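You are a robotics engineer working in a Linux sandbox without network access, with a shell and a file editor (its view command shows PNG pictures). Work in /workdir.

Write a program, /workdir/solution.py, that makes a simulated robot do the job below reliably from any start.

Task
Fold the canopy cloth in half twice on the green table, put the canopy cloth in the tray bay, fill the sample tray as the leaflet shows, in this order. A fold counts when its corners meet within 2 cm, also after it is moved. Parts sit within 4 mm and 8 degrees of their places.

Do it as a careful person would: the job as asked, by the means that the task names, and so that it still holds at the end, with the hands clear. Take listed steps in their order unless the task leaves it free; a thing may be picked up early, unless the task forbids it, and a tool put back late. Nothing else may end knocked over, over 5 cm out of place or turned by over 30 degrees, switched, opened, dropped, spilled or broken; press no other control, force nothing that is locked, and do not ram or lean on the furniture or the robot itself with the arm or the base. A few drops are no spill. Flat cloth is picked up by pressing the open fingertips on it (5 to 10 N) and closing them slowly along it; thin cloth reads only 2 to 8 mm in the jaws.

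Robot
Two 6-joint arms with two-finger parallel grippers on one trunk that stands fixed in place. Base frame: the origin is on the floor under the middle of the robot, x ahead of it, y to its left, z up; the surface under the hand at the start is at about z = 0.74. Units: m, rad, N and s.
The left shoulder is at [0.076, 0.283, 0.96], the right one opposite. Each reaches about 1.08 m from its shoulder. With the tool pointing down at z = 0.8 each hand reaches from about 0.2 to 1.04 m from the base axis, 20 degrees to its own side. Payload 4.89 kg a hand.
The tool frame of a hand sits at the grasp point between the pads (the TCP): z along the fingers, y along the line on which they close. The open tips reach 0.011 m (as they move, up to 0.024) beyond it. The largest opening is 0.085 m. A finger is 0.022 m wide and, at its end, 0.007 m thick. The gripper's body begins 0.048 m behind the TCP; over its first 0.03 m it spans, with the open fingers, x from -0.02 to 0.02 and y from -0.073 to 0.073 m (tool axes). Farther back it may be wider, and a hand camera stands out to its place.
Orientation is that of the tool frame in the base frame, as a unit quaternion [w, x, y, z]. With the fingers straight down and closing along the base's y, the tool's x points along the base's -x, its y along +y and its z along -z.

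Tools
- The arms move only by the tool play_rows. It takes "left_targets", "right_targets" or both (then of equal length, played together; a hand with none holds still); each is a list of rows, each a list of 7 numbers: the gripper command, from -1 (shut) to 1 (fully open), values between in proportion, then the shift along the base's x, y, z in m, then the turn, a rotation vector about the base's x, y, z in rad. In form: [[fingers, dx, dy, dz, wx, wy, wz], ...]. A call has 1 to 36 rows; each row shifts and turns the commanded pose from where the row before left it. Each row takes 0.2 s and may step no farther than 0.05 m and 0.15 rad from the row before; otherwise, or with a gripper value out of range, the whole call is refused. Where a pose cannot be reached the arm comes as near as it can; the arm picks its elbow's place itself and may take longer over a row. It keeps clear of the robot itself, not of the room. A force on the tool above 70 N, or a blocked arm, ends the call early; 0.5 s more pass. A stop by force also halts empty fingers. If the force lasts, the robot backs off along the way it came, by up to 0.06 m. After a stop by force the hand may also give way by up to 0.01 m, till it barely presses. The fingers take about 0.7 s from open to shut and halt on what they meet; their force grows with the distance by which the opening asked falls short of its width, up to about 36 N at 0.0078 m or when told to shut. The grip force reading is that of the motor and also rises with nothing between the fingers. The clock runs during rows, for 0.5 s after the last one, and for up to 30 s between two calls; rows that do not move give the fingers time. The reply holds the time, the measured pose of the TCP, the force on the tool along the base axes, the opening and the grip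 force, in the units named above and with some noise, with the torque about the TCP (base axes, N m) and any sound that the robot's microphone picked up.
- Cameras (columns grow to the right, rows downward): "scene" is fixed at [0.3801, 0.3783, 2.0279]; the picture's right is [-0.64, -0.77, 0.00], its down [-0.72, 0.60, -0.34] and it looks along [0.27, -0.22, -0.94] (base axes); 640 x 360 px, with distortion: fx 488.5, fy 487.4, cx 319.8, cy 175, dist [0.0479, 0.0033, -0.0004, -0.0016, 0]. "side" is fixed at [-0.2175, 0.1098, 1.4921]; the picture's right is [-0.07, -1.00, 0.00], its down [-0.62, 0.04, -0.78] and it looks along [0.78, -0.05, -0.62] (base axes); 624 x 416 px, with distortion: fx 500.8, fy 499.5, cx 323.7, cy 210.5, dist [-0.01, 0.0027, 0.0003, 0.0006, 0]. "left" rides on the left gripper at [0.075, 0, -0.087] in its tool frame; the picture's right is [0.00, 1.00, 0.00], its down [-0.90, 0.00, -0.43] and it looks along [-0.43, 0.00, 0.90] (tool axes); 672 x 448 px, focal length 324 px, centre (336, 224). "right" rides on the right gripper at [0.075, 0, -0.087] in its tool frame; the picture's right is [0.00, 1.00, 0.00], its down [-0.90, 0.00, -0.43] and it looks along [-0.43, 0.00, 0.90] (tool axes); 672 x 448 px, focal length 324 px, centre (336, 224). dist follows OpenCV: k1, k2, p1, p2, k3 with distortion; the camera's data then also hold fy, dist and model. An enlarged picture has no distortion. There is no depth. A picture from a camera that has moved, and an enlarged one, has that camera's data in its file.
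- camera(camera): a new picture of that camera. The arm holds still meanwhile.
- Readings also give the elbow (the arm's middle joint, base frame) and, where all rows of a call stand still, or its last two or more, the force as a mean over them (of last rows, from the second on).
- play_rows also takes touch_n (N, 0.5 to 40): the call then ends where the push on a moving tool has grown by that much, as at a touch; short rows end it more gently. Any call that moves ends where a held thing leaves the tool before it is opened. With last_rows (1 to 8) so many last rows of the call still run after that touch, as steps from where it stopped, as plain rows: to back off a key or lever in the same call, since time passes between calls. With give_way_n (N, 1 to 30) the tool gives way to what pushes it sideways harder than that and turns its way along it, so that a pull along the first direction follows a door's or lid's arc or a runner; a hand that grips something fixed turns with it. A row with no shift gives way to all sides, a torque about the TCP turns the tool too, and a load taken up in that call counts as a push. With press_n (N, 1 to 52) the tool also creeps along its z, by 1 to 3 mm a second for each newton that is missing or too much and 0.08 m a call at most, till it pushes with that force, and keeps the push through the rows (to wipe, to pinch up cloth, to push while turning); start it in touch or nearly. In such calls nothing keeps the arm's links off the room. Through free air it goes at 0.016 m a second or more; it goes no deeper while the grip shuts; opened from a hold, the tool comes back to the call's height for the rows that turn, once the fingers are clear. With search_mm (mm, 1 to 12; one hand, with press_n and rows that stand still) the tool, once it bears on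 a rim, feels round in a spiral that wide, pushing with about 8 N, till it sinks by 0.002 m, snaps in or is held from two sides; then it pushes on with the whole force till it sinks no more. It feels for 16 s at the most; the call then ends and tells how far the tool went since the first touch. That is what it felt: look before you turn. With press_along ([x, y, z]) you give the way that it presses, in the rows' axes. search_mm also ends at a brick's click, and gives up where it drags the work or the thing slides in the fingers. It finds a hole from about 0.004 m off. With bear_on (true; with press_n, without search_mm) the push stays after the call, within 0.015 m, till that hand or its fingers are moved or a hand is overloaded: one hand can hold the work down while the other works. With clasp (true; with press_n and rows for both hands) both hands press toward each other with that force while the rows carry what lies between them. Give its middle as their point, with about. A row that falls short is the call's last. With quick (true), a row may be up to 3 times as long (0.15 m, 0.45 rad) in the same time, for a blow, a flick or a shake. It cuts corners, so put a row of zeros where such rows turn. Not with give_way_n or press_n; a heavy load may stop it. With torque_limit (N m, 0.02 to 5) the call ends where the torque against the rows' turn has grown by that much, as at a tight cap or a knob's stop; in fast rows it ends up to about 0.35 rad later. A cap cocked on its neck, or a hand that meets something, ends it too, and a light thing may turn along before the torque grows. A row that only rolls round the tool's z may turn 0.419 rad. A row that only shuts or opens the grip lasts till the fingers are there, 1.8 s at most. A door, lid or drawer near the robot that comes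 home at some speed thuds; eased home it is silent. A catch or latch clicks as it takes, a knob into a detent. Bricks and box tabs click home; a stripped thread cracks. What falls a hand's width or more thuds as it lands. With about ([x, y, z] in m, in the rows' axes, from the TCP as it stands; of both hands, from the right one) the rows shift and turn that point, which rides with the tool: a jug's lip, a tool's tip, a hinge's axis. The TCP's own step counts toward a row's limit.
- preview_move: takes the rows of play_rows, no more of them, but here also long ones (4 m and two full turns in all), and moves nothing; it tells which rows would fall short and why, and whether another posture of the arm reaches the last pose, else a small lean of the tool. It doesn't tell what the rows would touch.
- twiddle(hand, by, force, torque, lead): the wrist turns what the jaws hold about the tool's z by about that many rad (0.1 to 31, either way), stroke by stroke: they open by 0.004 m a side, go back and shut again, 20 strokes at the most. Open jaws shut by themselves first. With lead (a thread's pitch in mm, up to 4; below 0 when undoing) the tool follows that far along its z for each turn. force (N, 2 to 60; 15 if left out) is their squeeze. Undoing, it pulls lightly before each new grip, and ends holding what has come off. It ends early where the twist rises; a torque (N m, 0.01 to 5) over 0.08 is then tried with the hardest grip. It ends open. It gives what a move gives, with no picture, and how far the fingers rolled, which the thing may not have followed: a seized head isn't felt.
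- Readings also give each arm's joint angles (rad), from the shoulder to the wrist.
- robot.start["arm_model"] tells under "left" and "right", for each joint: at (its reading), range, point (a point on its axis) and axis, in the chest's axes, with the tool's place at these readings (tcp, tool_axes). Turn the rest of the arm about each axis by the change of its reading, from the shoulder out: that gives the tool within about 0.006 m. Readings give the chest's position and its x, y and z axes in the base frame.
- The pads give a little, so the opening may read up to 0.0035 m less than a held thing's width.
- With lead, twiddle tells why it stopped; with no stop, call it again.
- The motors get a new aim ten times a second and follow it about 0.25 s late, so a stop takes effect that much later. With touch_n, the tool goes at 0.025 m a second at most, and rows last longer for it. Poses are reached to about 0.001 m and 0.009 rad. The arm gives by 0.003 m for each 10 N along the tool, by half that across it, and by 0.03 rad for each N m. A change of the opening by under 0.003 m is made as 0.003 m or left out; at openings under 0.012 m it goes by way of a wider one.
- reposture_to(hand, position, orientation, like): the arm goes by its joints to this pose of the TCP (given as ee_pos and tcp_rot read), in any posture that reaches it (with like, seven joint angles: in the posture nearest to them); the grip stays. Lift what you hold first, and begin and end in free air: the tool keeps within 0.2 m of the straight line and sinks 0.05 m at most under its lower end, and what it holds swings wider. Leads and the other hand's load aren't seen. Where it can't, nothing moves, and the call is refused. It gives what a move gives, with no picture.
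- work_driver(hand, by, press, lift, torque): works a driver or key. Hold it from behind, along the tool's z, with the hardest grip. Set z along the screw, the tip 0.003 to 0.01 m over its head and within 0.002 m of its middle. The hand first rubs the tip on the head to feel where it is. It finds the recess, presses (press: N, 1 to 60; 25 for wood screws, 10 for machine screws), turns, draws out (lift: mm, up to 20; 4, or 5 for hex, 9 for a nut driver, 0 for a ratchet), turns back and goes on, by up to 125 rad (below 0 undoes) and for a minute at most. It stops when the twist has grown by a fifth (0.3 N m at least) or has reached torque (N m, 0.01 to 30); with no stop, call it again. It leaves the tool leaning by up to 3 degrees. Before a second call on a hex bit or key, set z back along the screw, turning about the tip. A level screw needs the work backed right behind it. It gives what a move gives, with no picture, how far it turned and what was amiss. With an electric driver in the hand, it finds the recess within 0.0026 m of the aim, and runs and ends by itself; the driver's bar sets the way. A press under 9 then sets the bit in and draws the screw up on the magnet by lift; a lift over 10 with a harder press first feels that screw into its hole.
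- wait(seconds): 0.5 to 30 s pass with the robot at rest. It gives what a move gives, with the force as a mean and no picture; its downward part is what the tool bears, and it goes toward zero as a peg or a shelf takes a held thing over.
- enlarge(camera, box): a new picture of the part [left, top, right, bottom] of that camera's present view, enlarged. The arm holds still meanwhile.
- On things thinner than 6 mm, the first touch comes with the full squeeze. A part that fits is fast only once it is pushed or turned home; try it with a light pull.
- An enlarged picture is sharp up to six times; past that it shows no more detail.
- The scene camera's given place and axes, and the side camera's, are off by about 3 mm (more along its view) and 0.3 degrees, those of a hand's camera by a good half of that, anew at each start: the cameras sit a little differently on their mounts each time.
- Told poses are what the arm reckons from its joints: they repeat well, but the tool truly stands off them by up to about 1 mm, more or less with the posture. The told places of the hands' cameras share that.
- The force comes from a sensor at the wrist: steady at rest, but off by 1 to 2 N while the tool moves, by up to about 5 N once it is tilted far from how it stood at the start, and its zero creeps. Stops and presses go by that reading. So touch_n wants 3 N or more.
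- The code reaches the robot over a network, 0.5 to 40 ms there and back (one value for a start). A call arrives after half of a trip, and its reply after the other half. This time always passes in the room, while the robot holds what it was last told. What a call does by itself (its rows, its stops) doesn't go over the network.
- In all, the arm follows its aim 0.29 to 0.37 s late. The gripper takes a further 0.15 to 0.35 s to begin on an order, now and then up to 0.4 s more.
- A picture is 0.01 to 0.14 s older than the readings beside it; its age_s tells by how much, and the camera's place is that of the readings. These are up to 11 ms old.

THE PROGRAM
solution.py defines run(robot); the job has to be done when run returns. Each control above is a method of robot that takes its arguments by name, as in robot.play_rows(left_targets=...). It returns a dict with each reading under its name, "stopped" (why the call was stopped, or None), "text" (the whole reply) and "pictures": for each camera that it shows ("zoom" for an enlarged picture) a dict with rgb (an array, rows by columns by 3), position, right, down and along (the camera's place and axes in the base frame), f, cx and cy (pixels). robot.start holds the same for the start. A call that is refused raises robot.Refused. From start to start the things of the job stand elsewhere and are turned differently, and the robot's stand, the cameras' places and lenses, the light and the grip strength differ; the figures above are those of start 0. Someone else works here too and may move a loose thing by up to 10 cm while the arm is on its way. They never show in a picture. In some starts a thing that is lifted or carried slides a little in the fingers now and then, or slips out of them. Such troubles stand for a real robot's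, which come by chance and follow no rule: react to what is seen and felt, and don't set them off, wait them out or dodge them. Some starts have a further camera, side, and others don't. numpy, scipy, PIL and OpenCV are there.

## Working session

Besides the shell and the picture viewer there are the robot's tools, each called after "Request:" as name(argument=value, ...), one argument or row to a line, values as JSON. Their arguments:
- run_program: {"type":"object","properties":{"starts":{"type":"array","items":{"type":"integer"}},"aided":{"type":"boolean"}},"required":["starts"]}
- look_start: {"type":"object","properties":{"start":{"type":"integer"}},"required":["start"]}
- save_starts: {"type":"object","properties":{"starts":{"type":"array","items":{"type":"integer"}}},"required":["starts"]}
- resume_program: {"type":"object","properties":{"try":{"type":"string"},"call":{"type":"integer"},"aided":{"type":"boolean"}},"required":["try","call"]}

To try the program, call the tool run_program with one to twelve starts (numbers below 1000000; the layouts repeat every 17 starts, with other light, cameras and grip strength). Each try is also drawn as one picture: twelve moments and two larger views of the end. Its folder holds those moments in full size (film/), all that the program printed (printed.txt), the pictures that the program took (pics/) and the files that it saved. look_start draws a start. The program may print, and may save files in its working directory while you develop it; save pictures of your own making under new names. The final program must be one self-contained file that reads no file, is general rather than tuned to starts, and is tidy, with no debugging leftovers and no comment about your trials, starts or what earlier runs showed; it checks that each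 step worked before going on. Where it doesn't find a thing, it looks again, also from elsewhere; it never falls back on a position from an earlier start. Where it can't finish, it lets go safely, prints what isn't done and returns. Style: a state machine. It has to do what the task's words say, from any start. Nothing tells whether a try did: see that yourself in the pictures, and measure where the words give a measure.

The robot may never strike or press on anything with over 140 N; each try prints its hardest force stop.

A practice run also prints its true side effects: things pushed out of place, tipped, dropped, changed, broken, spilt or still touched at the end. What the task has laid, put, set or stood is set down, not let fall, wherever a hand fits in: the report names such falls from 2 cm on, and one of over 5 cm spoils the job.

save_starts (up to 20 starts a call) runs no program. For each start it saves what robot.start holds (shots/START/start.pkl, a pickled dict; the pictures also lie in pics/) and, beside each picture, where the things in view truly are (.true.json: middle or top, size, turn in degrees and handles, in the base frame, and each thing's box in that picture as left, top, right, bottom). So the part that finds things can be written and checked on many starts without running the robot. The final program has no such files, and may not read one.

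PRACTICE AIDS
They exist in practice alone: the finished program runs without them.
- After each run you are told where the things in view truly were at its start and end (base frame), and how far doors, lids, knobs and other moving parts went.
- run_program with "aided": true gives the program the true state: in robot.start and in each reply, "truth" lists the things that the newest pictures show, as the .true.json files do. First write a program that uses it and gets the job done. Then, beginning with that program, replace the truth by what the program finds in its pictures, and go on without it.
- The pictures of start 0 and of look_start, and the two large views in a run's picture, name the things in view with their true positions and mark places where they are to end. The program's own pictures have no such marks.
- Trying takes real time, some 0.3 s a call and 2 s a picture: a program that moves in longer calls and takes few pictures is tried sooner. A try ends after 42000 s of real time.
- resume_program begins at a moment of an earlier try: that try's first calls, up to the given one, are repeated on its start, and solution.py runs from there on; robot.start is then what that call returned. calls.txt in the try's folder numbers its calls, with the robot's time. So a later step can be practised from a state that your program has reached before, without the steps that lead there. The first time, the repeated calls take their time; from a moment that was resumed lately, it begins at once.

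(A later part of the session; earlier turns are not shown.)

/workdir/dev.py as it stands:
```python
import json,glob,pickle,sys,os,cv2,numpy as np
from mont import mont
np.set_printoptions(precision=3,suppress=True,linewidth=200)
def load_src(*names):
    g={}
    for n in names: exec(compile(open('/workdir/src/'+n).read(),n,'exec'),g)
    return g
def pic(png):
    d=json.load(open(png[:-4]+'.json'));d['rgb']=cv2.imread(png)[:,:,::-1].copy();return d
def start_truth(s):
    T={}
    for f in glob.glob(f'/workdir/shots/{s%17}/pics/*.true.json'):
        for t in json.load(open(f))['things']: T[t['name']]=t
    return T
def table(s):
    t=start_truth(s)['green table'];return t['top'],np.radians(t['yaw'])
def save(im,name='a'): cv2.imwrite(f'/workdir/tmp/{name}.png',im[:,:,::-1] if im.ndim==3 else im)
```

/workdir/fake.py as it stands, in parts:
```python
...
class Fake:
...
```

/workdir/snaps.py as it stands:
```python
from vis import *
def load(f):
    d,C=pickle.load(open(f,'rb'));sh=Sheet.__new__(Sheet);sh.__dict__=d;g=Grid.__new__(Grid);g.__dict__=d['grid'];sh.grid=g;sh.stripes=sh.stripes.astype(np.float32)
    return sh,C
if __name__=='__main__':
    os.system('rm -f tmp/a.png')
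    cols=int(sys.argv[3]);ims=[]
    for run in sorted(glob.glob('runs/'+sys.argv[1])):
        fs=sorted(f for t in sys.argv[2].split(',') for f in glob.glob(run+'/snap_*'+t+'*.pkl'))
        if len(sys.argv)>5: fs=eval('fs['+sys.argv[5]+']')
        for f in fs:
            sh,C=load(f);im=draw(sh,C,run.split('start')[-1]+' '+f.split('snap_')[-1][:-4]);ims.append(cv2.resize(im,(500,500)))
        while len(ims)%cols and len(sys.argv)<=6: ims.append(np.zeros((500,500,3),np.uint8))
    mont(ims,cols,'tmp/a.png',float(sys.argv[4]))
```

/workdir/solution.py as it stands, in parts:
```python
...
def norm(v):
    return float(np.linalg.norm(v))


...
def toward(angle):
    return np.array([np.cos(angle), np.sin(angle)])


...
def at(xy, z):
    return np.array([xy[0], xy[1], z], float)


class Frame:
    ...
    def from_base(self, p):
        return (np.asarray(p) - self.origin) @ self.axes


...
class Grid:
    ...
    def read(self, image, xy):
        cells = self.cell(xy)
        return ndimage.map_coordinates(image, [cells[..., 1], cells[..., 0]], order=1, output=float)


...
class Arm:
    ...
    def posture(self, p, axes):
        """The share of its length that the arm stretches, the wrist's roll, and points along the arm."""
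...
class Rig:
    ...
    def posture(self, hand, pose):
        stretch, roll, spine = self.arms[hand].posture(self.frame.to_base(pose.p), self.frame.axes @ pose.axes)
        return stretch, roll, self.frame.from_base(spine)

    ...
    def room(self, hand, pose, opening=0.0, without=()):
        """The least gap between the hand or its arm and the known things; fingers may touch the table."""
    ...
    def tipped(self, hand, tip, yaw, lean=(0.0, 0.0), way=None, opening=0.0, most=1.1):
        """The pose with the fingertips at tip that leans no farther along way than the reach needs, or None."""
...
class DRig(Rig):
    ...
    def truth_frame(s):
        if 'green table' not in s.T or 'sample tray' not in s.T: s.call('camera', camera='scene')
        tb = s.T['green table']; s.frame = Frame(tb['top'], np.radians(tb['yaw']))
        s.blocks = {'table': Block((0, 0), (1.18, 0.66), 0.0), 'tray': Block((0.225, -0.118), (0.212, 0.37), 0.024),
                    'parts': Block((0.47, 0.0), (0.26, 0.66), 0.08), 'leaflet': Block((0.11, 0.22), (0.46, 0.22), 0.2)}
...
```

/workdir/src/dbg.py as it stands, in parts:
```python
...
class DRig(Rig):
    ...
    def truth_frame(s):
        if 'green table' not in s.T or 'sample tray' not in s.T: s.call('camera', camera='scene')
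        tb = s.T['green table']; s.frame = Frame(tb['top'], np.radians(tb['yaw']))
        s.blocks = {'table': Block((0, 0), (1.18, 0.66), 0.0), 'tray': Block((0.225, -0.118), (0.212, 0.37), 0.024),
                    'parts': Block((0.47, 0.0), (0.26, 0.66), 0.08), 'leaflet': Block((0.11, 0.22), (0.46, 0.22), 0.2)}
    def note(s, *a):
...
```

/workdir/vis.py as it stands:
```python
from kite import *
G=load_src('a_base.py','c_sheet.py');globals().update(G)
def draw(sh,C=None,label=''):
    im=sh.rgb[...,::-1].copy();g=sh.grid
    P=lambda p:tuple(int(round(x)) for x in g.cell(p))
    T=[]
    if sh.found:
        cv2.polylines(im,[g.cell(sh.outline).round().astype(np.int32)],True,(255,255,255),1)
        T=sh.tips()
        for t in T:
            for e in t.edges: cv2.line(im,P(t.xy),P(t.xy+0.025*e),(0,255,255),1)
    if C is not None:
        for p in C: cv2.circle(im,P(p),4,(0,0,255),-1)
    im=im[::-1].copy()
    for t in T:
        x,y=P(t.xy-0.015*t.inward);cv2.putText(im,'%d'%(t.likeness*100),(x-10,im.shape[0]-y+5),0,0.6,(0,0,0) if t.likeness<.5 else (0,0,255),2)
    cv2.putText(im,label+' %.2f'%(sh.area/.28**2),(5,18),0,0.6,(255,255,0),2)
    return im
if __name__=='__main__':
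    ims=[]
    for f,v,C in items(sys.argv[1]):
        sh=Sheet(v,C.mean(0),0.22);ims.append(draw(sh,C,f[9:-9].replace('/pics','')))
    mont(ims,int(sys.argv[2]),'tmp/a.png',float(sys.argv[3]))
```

```bash
cd /workdir && cat > tmp/t1.py <<'EOF'
import sys;sys.path.insert(0,'/workdir')
from fake import *
exec(open('/workdir/solution.py').read())
os.chdir('tmp')
for n in (5,0,6,4):
    rig=DRig(Fake(n,None));rig.truth_frame();print(n,[rig.frame.from_base(a.root) for a in rig.arms.values()])
    for xy in ([0.082,-0.052],[0.082,-0.17],[0.06,-0.1],[0.03,-0.1]):
      for yaw in ((np.pi,) if n in(5,0) else (np.pi/2,)):
        way=toward(yaw);p=rig.tipped('right',at(xy,0.004),yaw,way=way)
        if p is None: print(xy,None);continue
        print(xy,round(norm(p.lean),2),{k:round(rig.room('right',p,0.036,without=[j for j in rig.blocks if j!=k]),3) for k in rig.blocks},np.array(rig.posture('right',p)[:2]),rig.posture('right',p)[2][5])
EOF
python3 tmp/t1.py
```

```text
5 [array([ 0.47 , -0.745,  0.22 ]), array([ 1.064, -0.151,  0.22 ])]
[0.082, -0.052] 0.32 {'table': 0.036, 'tray': 0.017, 'parts': 0.077, 'leaflet': -0.008} [0.978 0.245] [0.292 0.053 0.226]
[0.082, -0.17] 0.28 {'table': 0.037, 'tray': 0.019, 'parts': 0.086, 'leaflet': 0.092} [0.983 0.122] [ 0.268 -0.049  0.232]
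[0.06, -0.1] 0.4 {'table': 0.034, 'tray': 0.033, 'parts': 0.063, 'leaflet': 0.028} [0.979 0.189] [0.281 0.012 0.21 ]
[0.03, -0.1] 0.56 {'table': 0.029, 'tray': 0.023, 'parts': 0.031, 'leaflet': 0.026} [0.979 0.176] [0.282 0.014 0.177]
0 [array([ 0.421, -0.794,  0.22 ]), array([ 1.015, -0.2  ,  0.22 ])]
[0.082, -0.052] 0.12 {'table': 0.041, 'tray': 0.024, 'parts': 0.118, 'leaflet': 0.016} [0.985 0.308] [0.249 0.045 0.256]
[0.082, -0.17] 0.08 {'table': 0.042, 'tray': 0.024, 'parts': 0.126, 'leaflet': 0.107} [0.983 0.18 ] [ 0.225 -0.056  0.261]
[0.06, -0.1] 0.2 {'table': 0.039, 'tray': 0.041, 'parts': 0.111, 'leaflet': 0.045} [0.979 0.254] [0.242 0.004 0.245]
[0.03, -0.1] 0.32 {'table': 0.036, 'tray': 0.052, 'parts': 0.093, 'leaflet': 0.038} [0.981 0.246] [0.24  0.005 0.225]
6 [array([-0.36, -0.88,  0.22]), array([ 0.48, -0.88,  0.22])]
[0.082, -0.052] 0.04 {'table': 0.042, 'tray': 0.006, 'parts': 0.141, 'leaflet': 0.114} [ 0.98  -0.305] [ 0.24  -0.118  0.266]
[0.082, -0.17] 0.0 {'table': 0.043, 'tray': 0.006, 'parts': 0.143, 'leaflet': 0.219} [ 0.862 -0.346] [ 0.242 -0.219  0.27 ]
[0.06, -0.1] 0.0 {'table': 0.043, 'tray': 0.028, 'parts': 0.154, 'leaflet': 0.151} [ 0.951 -0.342] [ 0.22  -0.149  0.27 ]
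[0.03, -0.1] 0.0 {'table': 0.043, 'tray': 0.048, 'parts': 0.168, 'leaflet': 0.151} [ 0.969 -0.374] [ 0.191 -0.144  0.27 ]
4 [array([-0.26, -0.88,  0.22]), array([ 0.58, -0.88,  0.22])]
[0.082, -0.052] 0.28 {'table': 0.037, 'tray': 0.006, 'parts': 0.111, 'leaflet': 0.141} [ 0.976 -0.42 ] [ 0.244 -0.157  0.234]
[0.082, -0.17] 0.0 {'table': 0.043, 'tray': 0.006, 'parts': 0.141, 'leaflet': 0.218} [ 0.928 -0.457] [ 0.246 -0.201  0.269]
[0.06, -0.1] 0.12 {'table': 0.041, 'tray': 0.026, 'parts': 0.135, 'leaflet': 0.171} [ 0.983 -0.457] [ 0.224 -0.161  0.257]
[0.03, -0.1] 0.2 {'table': 0.039, 'tray': 0.046, 'parts': 0.133, 'leaflet': 0.18} [ 0.984 -0.492] [ 0.195 -0.175  0.247]
```

```bash
cd /workdir && sed -i "s/'leaflet': Block((0.11, 0.22), (0.46, 0.22), 0.2)}/'leaflet': Block((0.11, 0.22), (0.46, 0.22), 0.07), 'leaflet2': Block((0.11, 0.24), (0.46, 0.18), 0.14), 'leaflet3': Block((0.11, 0.26), (0.46, 0.14), 0.27)}/" src/dbg.py; ./build.sh a_base.py c_sheet.py d_cloth.py dbg.py x_spread.py; time python3 fake.py 0 5 13 6 4 1
```

```text
start 0
st0.41 [291] la0.41 [292] la0.41 [292] la0.41 [292] la0.41 [292] la0.41
start 5
st0.54 sl0.54 sl0.54 [329] la0.54 sl0.54 sl0.54 [329] la0.54 sl0.54 sl0.54 [329] la0.54 sl0.54 sl0.54 [329]
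start 13
st0.24 [228] la0.24 [229] la0.24 [229] la0.24 [229] la0.24 [229] la0.24
start 6
st0.37 [239] la0.37 [238] la0.37 [238] la0.37 [238] la0.37 [238] la0.37
start 4
st0.33 sl0.33 sl0.33 dr0.33 sl0.33 sl0.33 dr0.33 sl0.33 sl0.33 dr0.33 sl0.33 sl0.33
start 1
st0.37 [260] la0.37 [260] la0.37 [260] la0.37 [260] la0.37 [260] la0.37
real	0m10.617s
user	0m10.263s
sys	0m0.652s
```

Request:
run_program(
  starts=[0,5,4,6,16,2],
  aided=true,
)

```text
start 0: the program ran to its end; ended at 212 s after 87 calls; force stops 0; side effects: none; picture: runs/017_start0/film.png
truly, at the start (base frame, m): canopy cloth middle [0.931, 0.224, 0.753], its own corners [[0.91, 0.359, 0.752], [0.917, 0.258, 0.741], [0.978, 0.168, 0.741], [1.018, 0.222, 0.75]], 32% lying open; green table top [0.919, 0.156, 0.74], turned -135.0 degrees; tray bay top [0.742, 0.015, 0.745], turned -135.0 degrees; red sample handle middle [0.691, -0.185, 0.779], turned -102.0 degrees; black sample handle middle [0.507, -0.157, 0.779], turned 111.0 degrees; blue sample handle middle [0.427, -0.041, 0.779], turned 53.0 degrees; yellow sample handle middle [0.56, -0.097, 0.779], turned -43.0 degrees; black sample runner middle [0.375, 0.048, 0.762], turned 74.0 degrees; white sample runner middle [0.483, 0.016, 0.762], turned 166.0 degrees; brown sample knob middle [0.313, -0.018, 0.759], turned 105.0 degrees; pink sample knob middle [0.65, -0.121, 0.759], turned -32.0 degrees; brown sample ferrule middle [0.441, 0.044, 0.767], turned 25.0 degrees; gold sample ferrule middle [0.764, -0.296, 0.767], turned -16.0 degrees; silver sample finial middle [0.507, -0.034, 0.755], turned 59.0 degrees; teal sample finial middle [0.649, -0.273, 0.755], turned 65.0 degrees; sample tray middle [0.677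, 0.08, 0.752], turned -135.0 degrees
truly, at the end (base frame, m): canopy cloth middle [0.887, 0.247, 0.746], its own corners [[1.019, 0.387, 0.741], [0.78, 0.289, 0.759], [0.862, 0.18, 0.757], [0.831, 0.306, 0.743]], 39% lying open; green table top [0.919, 0.156, 0.74], turned -135.0 degrees; tray bay top [0.742, 0.015, 0.745], turned -135.0 degrees; red sample handle middle [0.691, -0.185, 0.779], turned -102.0 degrees; black sample handle middle [0.507, -0.157, 0.779], turned 111.0 degrees; blue sample handle middle [0.427, -0.041, 0.779], turned 53.0 degrees; yellow sample handle middle [0.56, -0.097, 0.779], turned -43.0 degrees; black sample runner middle [0.375, 0.048, 0.762], turned 74.0 degrees; white sample runner middle [0.483, 0.016, 0.762], turned 166.0 degrees; brown sample knob middle [0.313, -0.018, 0.759], turned 105.0 degrees; pink sample knob middle [0.65, -0.121, 0.759], turned -32.0 degrees; brown sample ferrule middle [0.441, 0.044, 0.767], turned 25.0 degrees; gold sample ferrule middle [0.764, -0.296, 0.767], turned -16.0 degrees; silver sample finial middle [0.507, -0.034, 0.755], turned 59.0 degrees; teal sample finial middle [0.649, -0.273, 0.755], turned 65.0 degrees; sample tray middle [0.677, 0.08, 0.752], turned -135.0 degrees
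st0.32 [251] la0.45 [279] la0.39 [270] la0.33 [268] la0.40 [261] la0.39

start 5: the program ran to its end; ended at 224 s after 101 calls; force stops 0; side effects: none; picture: runs/017_start5/film.png
truly, at the start (base frame, m): canopy cloth middle [0.959, 0.318, 0.757], its own corners [[0.966, 0.44, 0.755], [0.948, 0.347, 0.74], [0.988, 0.199, 0.741], [1.022, 0.279, 0.741]], 25% lying open; green table top [0.919, 0.226, 0.74], turned -135.0 degrees; tray bay top [0.742, 0.086, 0.745], turned -135.0 degrees; red sample handle middle [0.66, -0.118, 0.779], turned -19.0 degrees; black sample handle middle [0.615, -0.228, 0.779], turned -118.0 degrees; blue sample handle middle [0.512, -0.061, 0.779], turned 170.0 degrees; yellow sample handle middle [0.813, -0.202, 0.779], turned 166.0 degrees; black sample runner middle [0.685, -0.054, 0.762], turned -63.0 degrees; white sample runner middle [0.337, 0.037, 0.762], turned 76.0 degrees; brown sample knob middle [0.436, 0.164, 0.759], turned 157.0 degrees; pink sample knob middle [0.475, 0.019, 0.759], turned -177.0 degrees; brown sample ferrule middle [0.77, -0.122, 0.767], turned 119.0 degrees; gold sample ferrule middle [0.62, -0.052, 0.767], turned 113.0 degrees; silver sample finial middle [0.557, 0.025, 0.755], turned -83.0 degrees; teal sample finial middle [0.543, 0.08, 0.755], turned -37.0 degrees; sample tray middle [0.677, 0.151, 0.752], turned -135.0 degrees
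truly, at the end (base frame, m): canopy cloth middle [0.897, 0.516, 0.752], its own corners [[0.83, 0.551, 0.75], [1.028, 0.399, 0.746], [0.917, 0.547, 0.752], [0.829, 0.567, 0.744]], 27% lying open; green table top [0.919, 0.226, 0.74], turned -135.0 degrees; tray bay top [0.742, 0.086, 0.745], turned -135.0 degrees; red sample handle middle [0.66, -0.118, 0.779], turned -19.0 degrees; black sample handle middle [0.615, -0.228, 0.779], turned -118.0 degrees; blue sample handle middle [0.512, -0.061, 0.779], turned 170.0 degrees; yellow sample handle middle [0.813, -0.202, 0.779], turned 166.0 degrees; black sample runner middle [0.685, -0.054, 0.762], turned -63.0 degrees; white sample runner middle [0.337, 0.037, 0.762], turned 76.0 degrees; brown sample knob middle [0.436, 0.164, 0.759], turned 157.0 degrees; pink sample knob middle [0.475, 0.019, 0.759], turned -177.0 degrees; brown sample ferrule middle [0.77, -0.122, 0.767], turned 119.0 degrees; gold sample ferrule middle [0.62, -0.052, 0.767], turned 113.0 degrees; silver sample finial middle [0.557, 0.025, 0.755], turned -83.0 degrees; teal sample finial middle [0.543, 0.08, 0.755], turned -37.0 degrees; sample tray middle [0.677, 0.151, 0.752], turned -135.0 degrees
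st0.24 sl0.25 [223] la0.63 sl0.61 [229] la0.94 [264] la0.92 [254] la0.92 [292] la0.28

start 4: the program ran to its end; ended at 237 s after 106 calls; force stops 0; side effects: none; picture: runs/017_start4/film.png
truly, at the start (base frame, m): canopy cloth middle [0.858, 0.254, 0.755], its own corners [[0.74, 0.301, 0.741], [0.836, 0.264, 0.741], [0.899, 0.257, 0.741], [0.844, 0.281, 0.77]], 27% lying open; green table top [0.94, 0.16, 0.74], turned -90.0 degrees; tray bay top [0.914, -0.065, 0.745], turned -90.0 degrees; red sample handle middle [0.857, -0.322, 0.779], turned -37.0 degrees; black sample handle middle [1.063, -0.156, 0.779], turned 148.0 degrees; blue sample handle middle [0.742, -0.381, 0.779], turned 125.0 degrees; yellow sample handle middle [0.929, -0.381, 0.779], turned -118.0 degrees; black sample runner middle [0.982, -0.218, 0.762], turned 32.0 degrees; white sample runner middle [0.78, -0.314, 0.762], turned -169.0 degrees; brown sample knob middle [0.716, -0.231, 0.759], turned -177.0 degrees; pink sample knob middle [0.665, -0.332, 0.759], turned 16.0 degrees; brown sample ferrule middle [1.042, -0.289, 0.767], turned -124.0 degrees; gold sample ferrule middle [0.769, -0.25, 0.767], turned 169.0 degrees; silver sample finial middle [0.663, -0.227, 0.755], turned 139.0 degrees; teal sample finial middle [0.928, -0.304, 0.755], turned -151.0 degrees
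truly, at the end (base frame, m): canopy cloth middle [0.788, 0.206, 0.743], its own corners [[0.927, 0.066, 0.742], [0.927, 0.344, 0.742], [0.708, 0.323, 0.752], [0.652, 0.076, 0.741]], 89% lying open; green table top [0.94, 0.16, 0.74], turned -90.0 degrees; tray bay top [0.914, -0.065, 0.745], turned -90.0 degrees; red sample handle middle [0.857, -0.322, 0.779], turned -37.0 degrees; black sample handle middle [1.063, -0.156, 0.779], turned 148.0 degrees; blue sample handle middle [0.742, -0.381, 0.779], turned 125.0 degrees; yellow sample handle middle [0.929, -0.381, 0.779], turned -118.0 degrees; black sample runner middle [0.982, -0.218, 0.762], turned 32.0 degrees; white sample runner middle [0.78, -0.314, 0.762], turned -169.0 degrees; brown sample knob middle [0.716, -0.231, 0.759], turned -177.0 degrees; pink sample knob middle [0.665, -0.332, 0.759], turned 16.0 degrees; brown sample ferrule middle [1.042, -0.289, 0.767], turned -124.0 degrees; gold sample ferrule middle [0.769, -0.25, 0.767], turned 169.0 degrees; silver sample finial middle [0.663, -0.227, 0.755], turned 139.0 degrees; teal sample finial middle [0.928, -0.304, 0.755], turned -151.0 degrees; sample tray middle [0.822, -0.065, 0.752], turned -90.0 degrees
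st0.28 sl0.34 [369] la0.27 sl0.28 [200] la0.61 [219] la0.62 sl0.55 [226] la0.91 [195] la0.92

start 6: the program ran to its end; ended at 252 s after 110 calls; force stops 0; side effects: none; picture: runs/017_start6/film.png
truly, at the start (base frame, m): canopy cloth middle [0.784, 0.128, 0.756], its own corners [[0.689, 0.23, 0.755], [0.759, 0.154, 0.741], [0.863, 0.104, 0.741], [0.861, 0.183, 0.741]], 30% lying open; green table top [0.94, 0.06, 0.74], turned -90.0 degrees; tray bay top [0.914, -0.165, 0.745], turned -90.0 degrees; red sample handle middle [0.823, -0.316, 0.779], turned 77.0 degrees; black sample handle middle [0.977, -0.372, 0.779], turned 117.0 degrees; blue sample handle middle [1.109, -0.384, 0.779], turned 71.0 degrees; yellow sample handle middle [0.832, -0.481, 0.779], turned 143.0 degrees; black sample runner middle [0.872, -0.379, 0.762], turned -173.0 degrees; white sample runner middle [0.627, -0.341, 0.762], turned 176.0 degrees; brown sample knob middle [0.725, -0.351, 0.759], turned 71.0 degrees; pink sample knob middle [1.009, -0.44, 0.759], turned 51.0 degrees; brown sample ferrule middle [0.643, -0.446, 0.767], turned 158.0 degrees; gold sample ferrule middle [0.763, -0.453, 0.767], turned -124.0 degrees; silver sample finial middle [0.788, -0.394, 0.755], turned 73.0 degrees; teal sample finial middle [1.04, -0.327, 0.755], turned -17.0 degrees
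truly, at the end (base frame, m): canopy cloth middle [0.812, 0.1, 0.745], its own corners [[0.683, 0.226, 0.741], [0.709, -0.032, 0.744], [0.876, -0.024, 0.741], [0.91, 0.223, 0.741]], 74% lying open; green table top [0.94, 0.06, 0.74], turned -90.0 degrees; tray bay top [0.914, -0.165, 0.745], turned -90.0 degrees; red sample handle middle [0.823, -0.316, 0.779], turned 77.0 degrees; black sample handle middle [0.977, -0.372, 0.779], turned 117.0 degrees; blue sample handle middle [1.109, -0.384, 0.779], turned 71.0 degrees; yellow sample handle middle [0.832, -0.481, 0.779], turned 143.0 degrees; black sample runner middle [0.872, -0.379, 0.762], turned -173.0 degrees; white sample runner middle [0.627, -0.341, 0.762], turned 176.0 degrees; brown sample knob middle [0.725, -0.351, 0.759], turned 71.0 degrees; pink sample knob middle [1.009, -0.44, 0.759], turned 51.0 degrees; brown sample ferrule middle [0.643, -0.446, 0.767], turned 158.0 degrees; gold sample ferrule middle [0.763, -0.453, 0.767], turned -124.0 degrees; silver sample finial middle [0.788, -0.394, 0.755], turned 73.0 degrees; teal sample finial middle [1.04, -0.327, 0.755], turned -17.0 degrees; sample tray middle [0.822, -0.165, 0.752], turned -90.0 degrees
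st0.29 mi0.28 [217] la0.34 [231] la0.50 sl0.46 [112] la0.58 [309] la0.42 sl0.45 [233] la0.77

start 16: the program ran to its end; ended at 102 s after 44 calls; force stops 0; side effects: none; picture: runs/017_start16/film.png
truly, at the start (base frame, m): canopy cloth middle [0.856, 0.357, 0.768], its own corners [[0.902, 0.456, 0.741], [0.872, 0.356, 0.741], [0.859, 0.284, 0.758], [0.848, 0.375, 0.768]], 18% lying open; green table top [0.919, 0.156, 0.74], turned -135.0 degrees; tray bay top [0.742, 0.015, 0.745], turned -135.0 degrees; red sample handle middle [0.714, -0.298, 0.779], turned -30.0 degrees; black sample handle middle [0.761, -0.237, 0.779], turned -44.0 degrees; blue sample handle middle [0.596, -0.11, 0.779], turned 130.0 degrees; yellow sample handle middle [0.494, -0.04, 0.779], turned 11.0 degrees; black sample runner middle [0.446, -0.111, 0.762], turned 22.0 degrees; white sample runner middle [0.437, 0.074, 0.762], turned 102.0 degrees; brown sample knob middle [0.382, -0.059, 0.759], turned -112.0 degrees; pink sample knob middle [0.678, -0.223, 0.759], turned -121.0 degrees; brown sample ferrule middle [0.529, 0.011, 0.767], turned 102.0 degrees; gold sample ferrule middle [0.491, -0.136, 0.767], turned -121.0 degrees; silver sample finial middle [0.661, -0.154, 0.755], turned 119.0 degrees; teal sample finial middle [0.548, -0.22, 0.755], turned -91.0 degrees; sample tray middle [0.677, 0.08, 0.752], turned -135.0 degrees
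truly, at the end (base frame, m): canopy cloth middle [0.841, 0.286, 0.743], its own corners [[0.829, 0.094, 0.748], [1.027, 0.283, 0.741], [0.848, 0.483, 0.745], [0.651, 0.285, 0.743]], 89% lying open; green table top [0.919, 0.156, 0.74], turned -135.0 degrees; tray bay top [0.742, 0.015, 0.745], turned -135.0 degrees; red sample handle middle [0.714, -0.298, 0.779], turned -30.0 degrees; black sample handle middle [0.761, -0.237, 0.779], turned -44.0 degrees; blue sample handle middle [0.596, -0.11, 0.779], turned 130.0 degrees; yellow sample handle middle [0.494, -0.04, 0.779], turned 11.0 degrees; black sample runner middle [0.446, -0.111, 0.762], turned 22.0 degrees; white sample runner middle [0.437, 0.074, 0.762], turned 102.0 degrees; brown sample knob middle [0.382, -0.059, 0.759], turned -112.0 degrees; pink sample knob middle [0.678, -0.223, 0.759], turned -121.0 degrees; brown sample ferrule middle [0.529, 0.011, 0.767], turned 102.0 degrees; gold sample ferrule middle [0.491, -0.136, 0.767], turned -121.0 degrees; silver sample finial middle [0.661, -0.154, 0.755], turned 119.0 degrees; teal sample finial middle [0.548, -0.22, 0.755], turned -91.0 degrees; sample tray middle [0.677, 0.08, 0.752], turned -135.0 degrees
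st0.17 [296] la0.55 sl0.56 [246] la0.92

start 2: the program ran to its end; ended at 291 s after 123 calls; force stops 0; side effects: none; picture: runs/017_start2/film.png
truly, at the start (base frame, m): canopy cloth middle [0.812, 0.187, 0.758], its own corners [[0.752, 0.297, 0.741], [0.803, 0.202, 0.741], [0.852, 0.159, 0.744], [0.78, 0.227, 0.777]], 22% lying open; green table top [0.94, 0.11, 0.74], turned -90.0 degrees; tray bay top [0.914, -0.115, 0.745], turned -90.0 degrees; red sample handle middle [0.966, -0.292, 0.779], turned 33.0 degrees; black sample handle middle [1.07, -0.321, 0.779], turned 177.0 degrees; blue sample handle middle [0.992, -0.394, 0.779], turned 81.0 degrees; yellow sample handle middle [0.712, -0.413, 0.779], turned 16.0 degrees; black sample runner middle [0.806, -0.362, 0.762], turned 131.0 degrees; white sample runner middle [0.638, -0.364, 0.762], turned -137.0 degrees; brown sample knob middle [0.685, -0.294, 0.759], turned -52.0 degrees; pink sample knob middle [0.755, -0.285, 0.759], turned 39.0 degrees; brown sample ferrule middle [0.883, -0.44, 0.767], turned 124.0 degrees; gold sample ferrule middle [0.872, -0.396, 0.767], turned -61.0 degrees; silver sample finial middle [0.906, -0.305, 0.755], turned 160.0 degrees; teal sample finial middle [0.809, -0.267, 0.755], turned 100.0 degrees; sample tray middle [0.822, -0.115, 0.752], turned -90.0 degrees
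truly, at the end (base frame, m): canopy cloth middle [0.804, 0.156, 0.744], its own corners [[0.931, 0.019, 0.749], [0.924, 0.285, 0.746], [0.712, 0.256, 0.741], [0.705, 0.022, 0.741]], 79% lying open; green table top [0.94, 0.11, 0.74], turned -90.0 degrees; tray bay top [0.914, -0.115, 0.745], turned -90.0 degrees; red sample handle middle [0.966, -0.292, 0.779], turned 33.0 degrees; black sample handle middle [1.07, -0.321, 0.779], turned 177.0 degrees; blue sample handle middle [0.992, -0.394, 0.779], turned 81.0 degrees; yellow sample handle middle [0.712, -0.413, 0.779], turned 16.0 degrees; black sample runner middle [0.806, -0.362, 0.762], turned 131.0 degrees; white sample runner middle [0.638, -0.364, 0.762], turned -137.0 degrees; brown sample knob middle [0.685, -0.294, 0.759], turned -52.0 degrees; pink sample knob middle [0.755, -0.285, 0.759], turned 39.0 degrees; brown sample ferrule middle [0.883, -0.44, 0.767], turned 124.0 degrees; gold sample ferrule middle [0.872, -0.396, 0.767], turned -61.0 degrees; silver sample finial middle [0.906, -0.305, 0.755], turned 160.0 degrees; teal sample finial middle [0.809, -0.267, 0.755], turned 100.0 degrees; sample tray middle [0.822, -0.115, 0.752], turned -90.0 degrees
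st0.22 mi0.23 sl0.25 [325] la0.32 sl0.35 [238] la0.61 sl0.54 [278] la0.77 [375] la0.50 sl0.52 [196] la0.82
```

```bash
cd /workdir
python3 snaps.py '017_start[056]' _ 7 0.55
```

```text
(no output)
```

View /workdir/tmp/a.png

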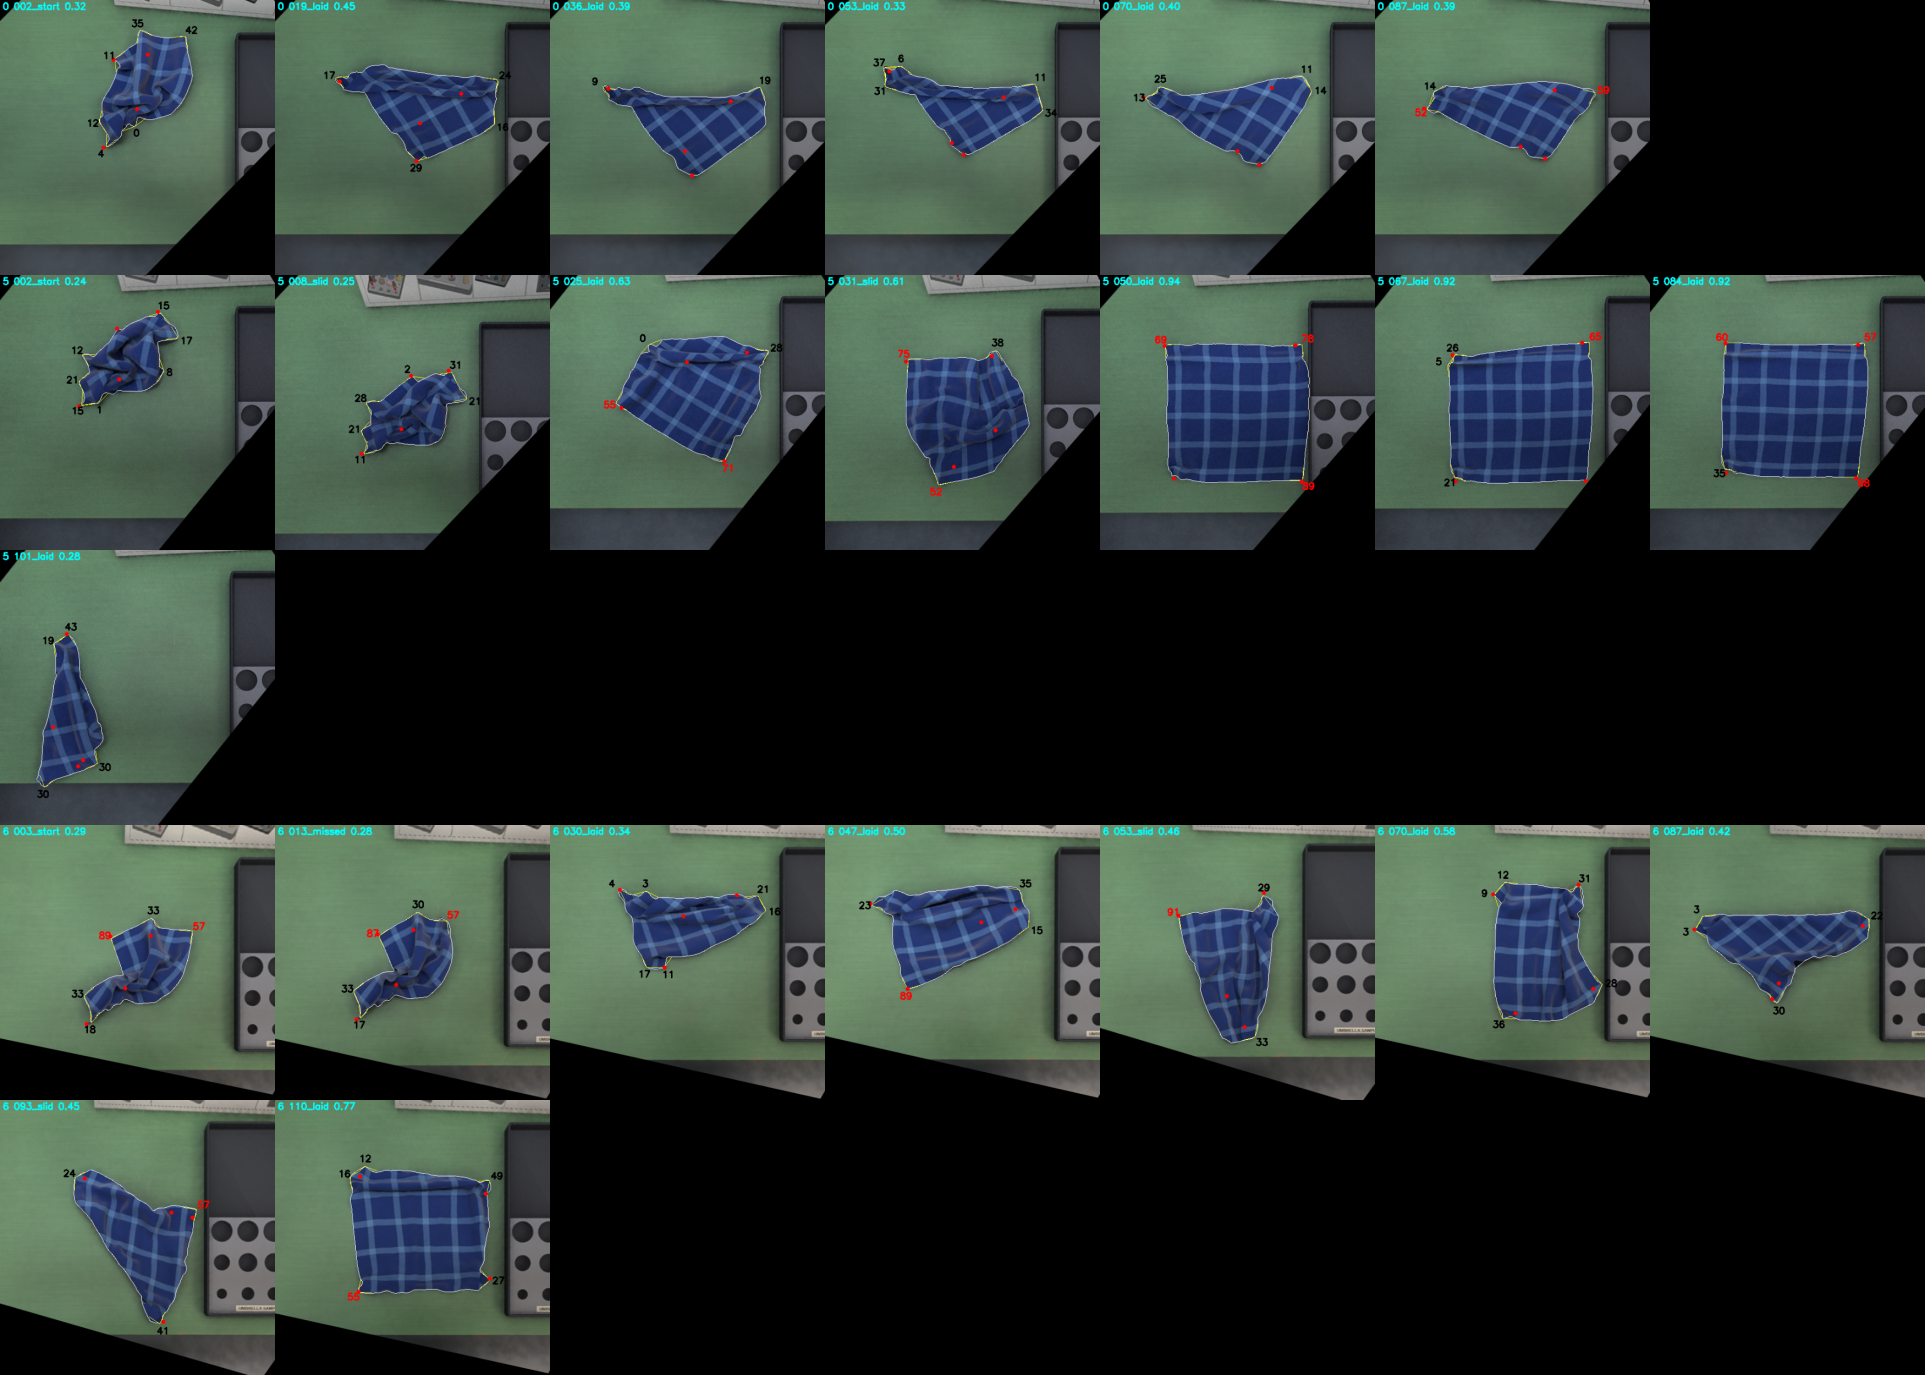

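```bash
cd /workdir && python3 snaps.py '017_start[124]*' _ 7 0.55; ls -l --time-style=full-iso runs/017_start2/snap_002* runs/017_start2/notes.txt | cut -c30-; grep -h '!' runs/017*/notes.txt | sed 's/^[0-9]* [0-9]* //; s/[0-9.]\+/N/g' | cut -c1-110| sort | uniq -c | sort -rn | head; tail -19 runs/017_start5/notes.txt | cut -c1-170
```

```text
066 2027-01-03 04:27:11.769445239 +0000 runs/017_start2/notes.txt
384 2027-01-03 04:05:44.071755073 +0000 runs/017_start2/snap_002_start.pkl
      8   ! right hand out of reach, approached as far as the arm can: row N (row N: joint N at its end (N is at the s
      8   ! left hand out of reach, approached as far as the arm can: row N (row N: joint N at its end (N is at the sh
      2   ! stopped in row N (left hand): the held thing left the tool; the commanded pose is now the measured one
      1   ! stopped in row N (right hand): the held thing left the tool; the commanded pose is now the measured one
84 187 TAKE 2.35 [-0.181 -0.013] [ 0.091 -0.014] [0.729 0.81 ] [(array([-0.239,  0.019]), 3.06, 3.14), (array([-0.317, -0.041]), 3.27, 3.14)]
85 191 l [-173.  -40.   16.] F[-1. -1. -1.] w36.7 r [ 80. -43.  18.] F[-1. -1.  0.] w36.0 []
86 192 l [-175.  -41.    4.] F[-1. -1. -1.] w36.7 ['touch_n']
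87 194 r [ 79. -42.   5.] F[-0. -1.  1.] w36.0 ['touch_n']
88 196 l [-177.  -57.    3.] F[0. 2. 8.] w2.4 ['press_n', 'press_along']
89 199 r [ 81. -59.   5.] F[-2.  1.  8.] w4.6 ['press_n', 'press_along']
90 200 l [-176.  -59.   18.] F[ 0. -1. -1.] w2.1 r [ 83. -60.  19.] F[-0. -1. -1.] w3.2 []
91 204 l [-167. -302.  330.] F[-0. -0. -1.] w2.1 r [  81. -302.  330.] F[-1. -1. -0.] w3.2 []
92 206 l [-212. -302.  330.] F[-0. -1. -1.] w2.1 ['touch_n']
92 206   ! stopped in row 2 (right hand): the held thing left the tool; the commanded pose is now the measured one
93 210 l [-210.  -88.   13.] F[-0. -0. -0.] w2.1 r [ 82. -88.  12.] F[-0. -1.  1.] w0.0 []
94 212 l [-212.  -87.   13.] F[-0. -1. -1.] w2.1 r [ 79. -88.  14.] F[-0. -1. -0.] w0.0 []
95 213 l [-212.  -88.    4.] F[-1. -1.  1.] w2.1 ['touch_n']
96 214 r [ 79. -89.   3.] F[ 1. -1.  1.] w0.0 ['touch_n']
97 217 l [-212.  -65.    3.] F[-1. -1. -0.] w45.5 ['press_n', 'press_along']
98 219 r [ 78. -66.   2.] F[-0. -2.  4.] w45.8 ['press_n', 'press_along']
99 221 l [-212.  -65.  123.] F[-1. -1. -1.] w45.5 r [ 79. -65. 120.] F[-0. -1. -1.] w45.8 []
100 224 l [ -15. -186.  489.] F[-0. -0. -1.] w85.1 r [ 515. -129.  281.] F[-1. -0. -0.] w45.8 []
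101 224 SNAP laid [[-167, -293, 10], [-199, -45, 6], [-226, -228, 12], [-177, -305, 4]] 0.27 0.037
```

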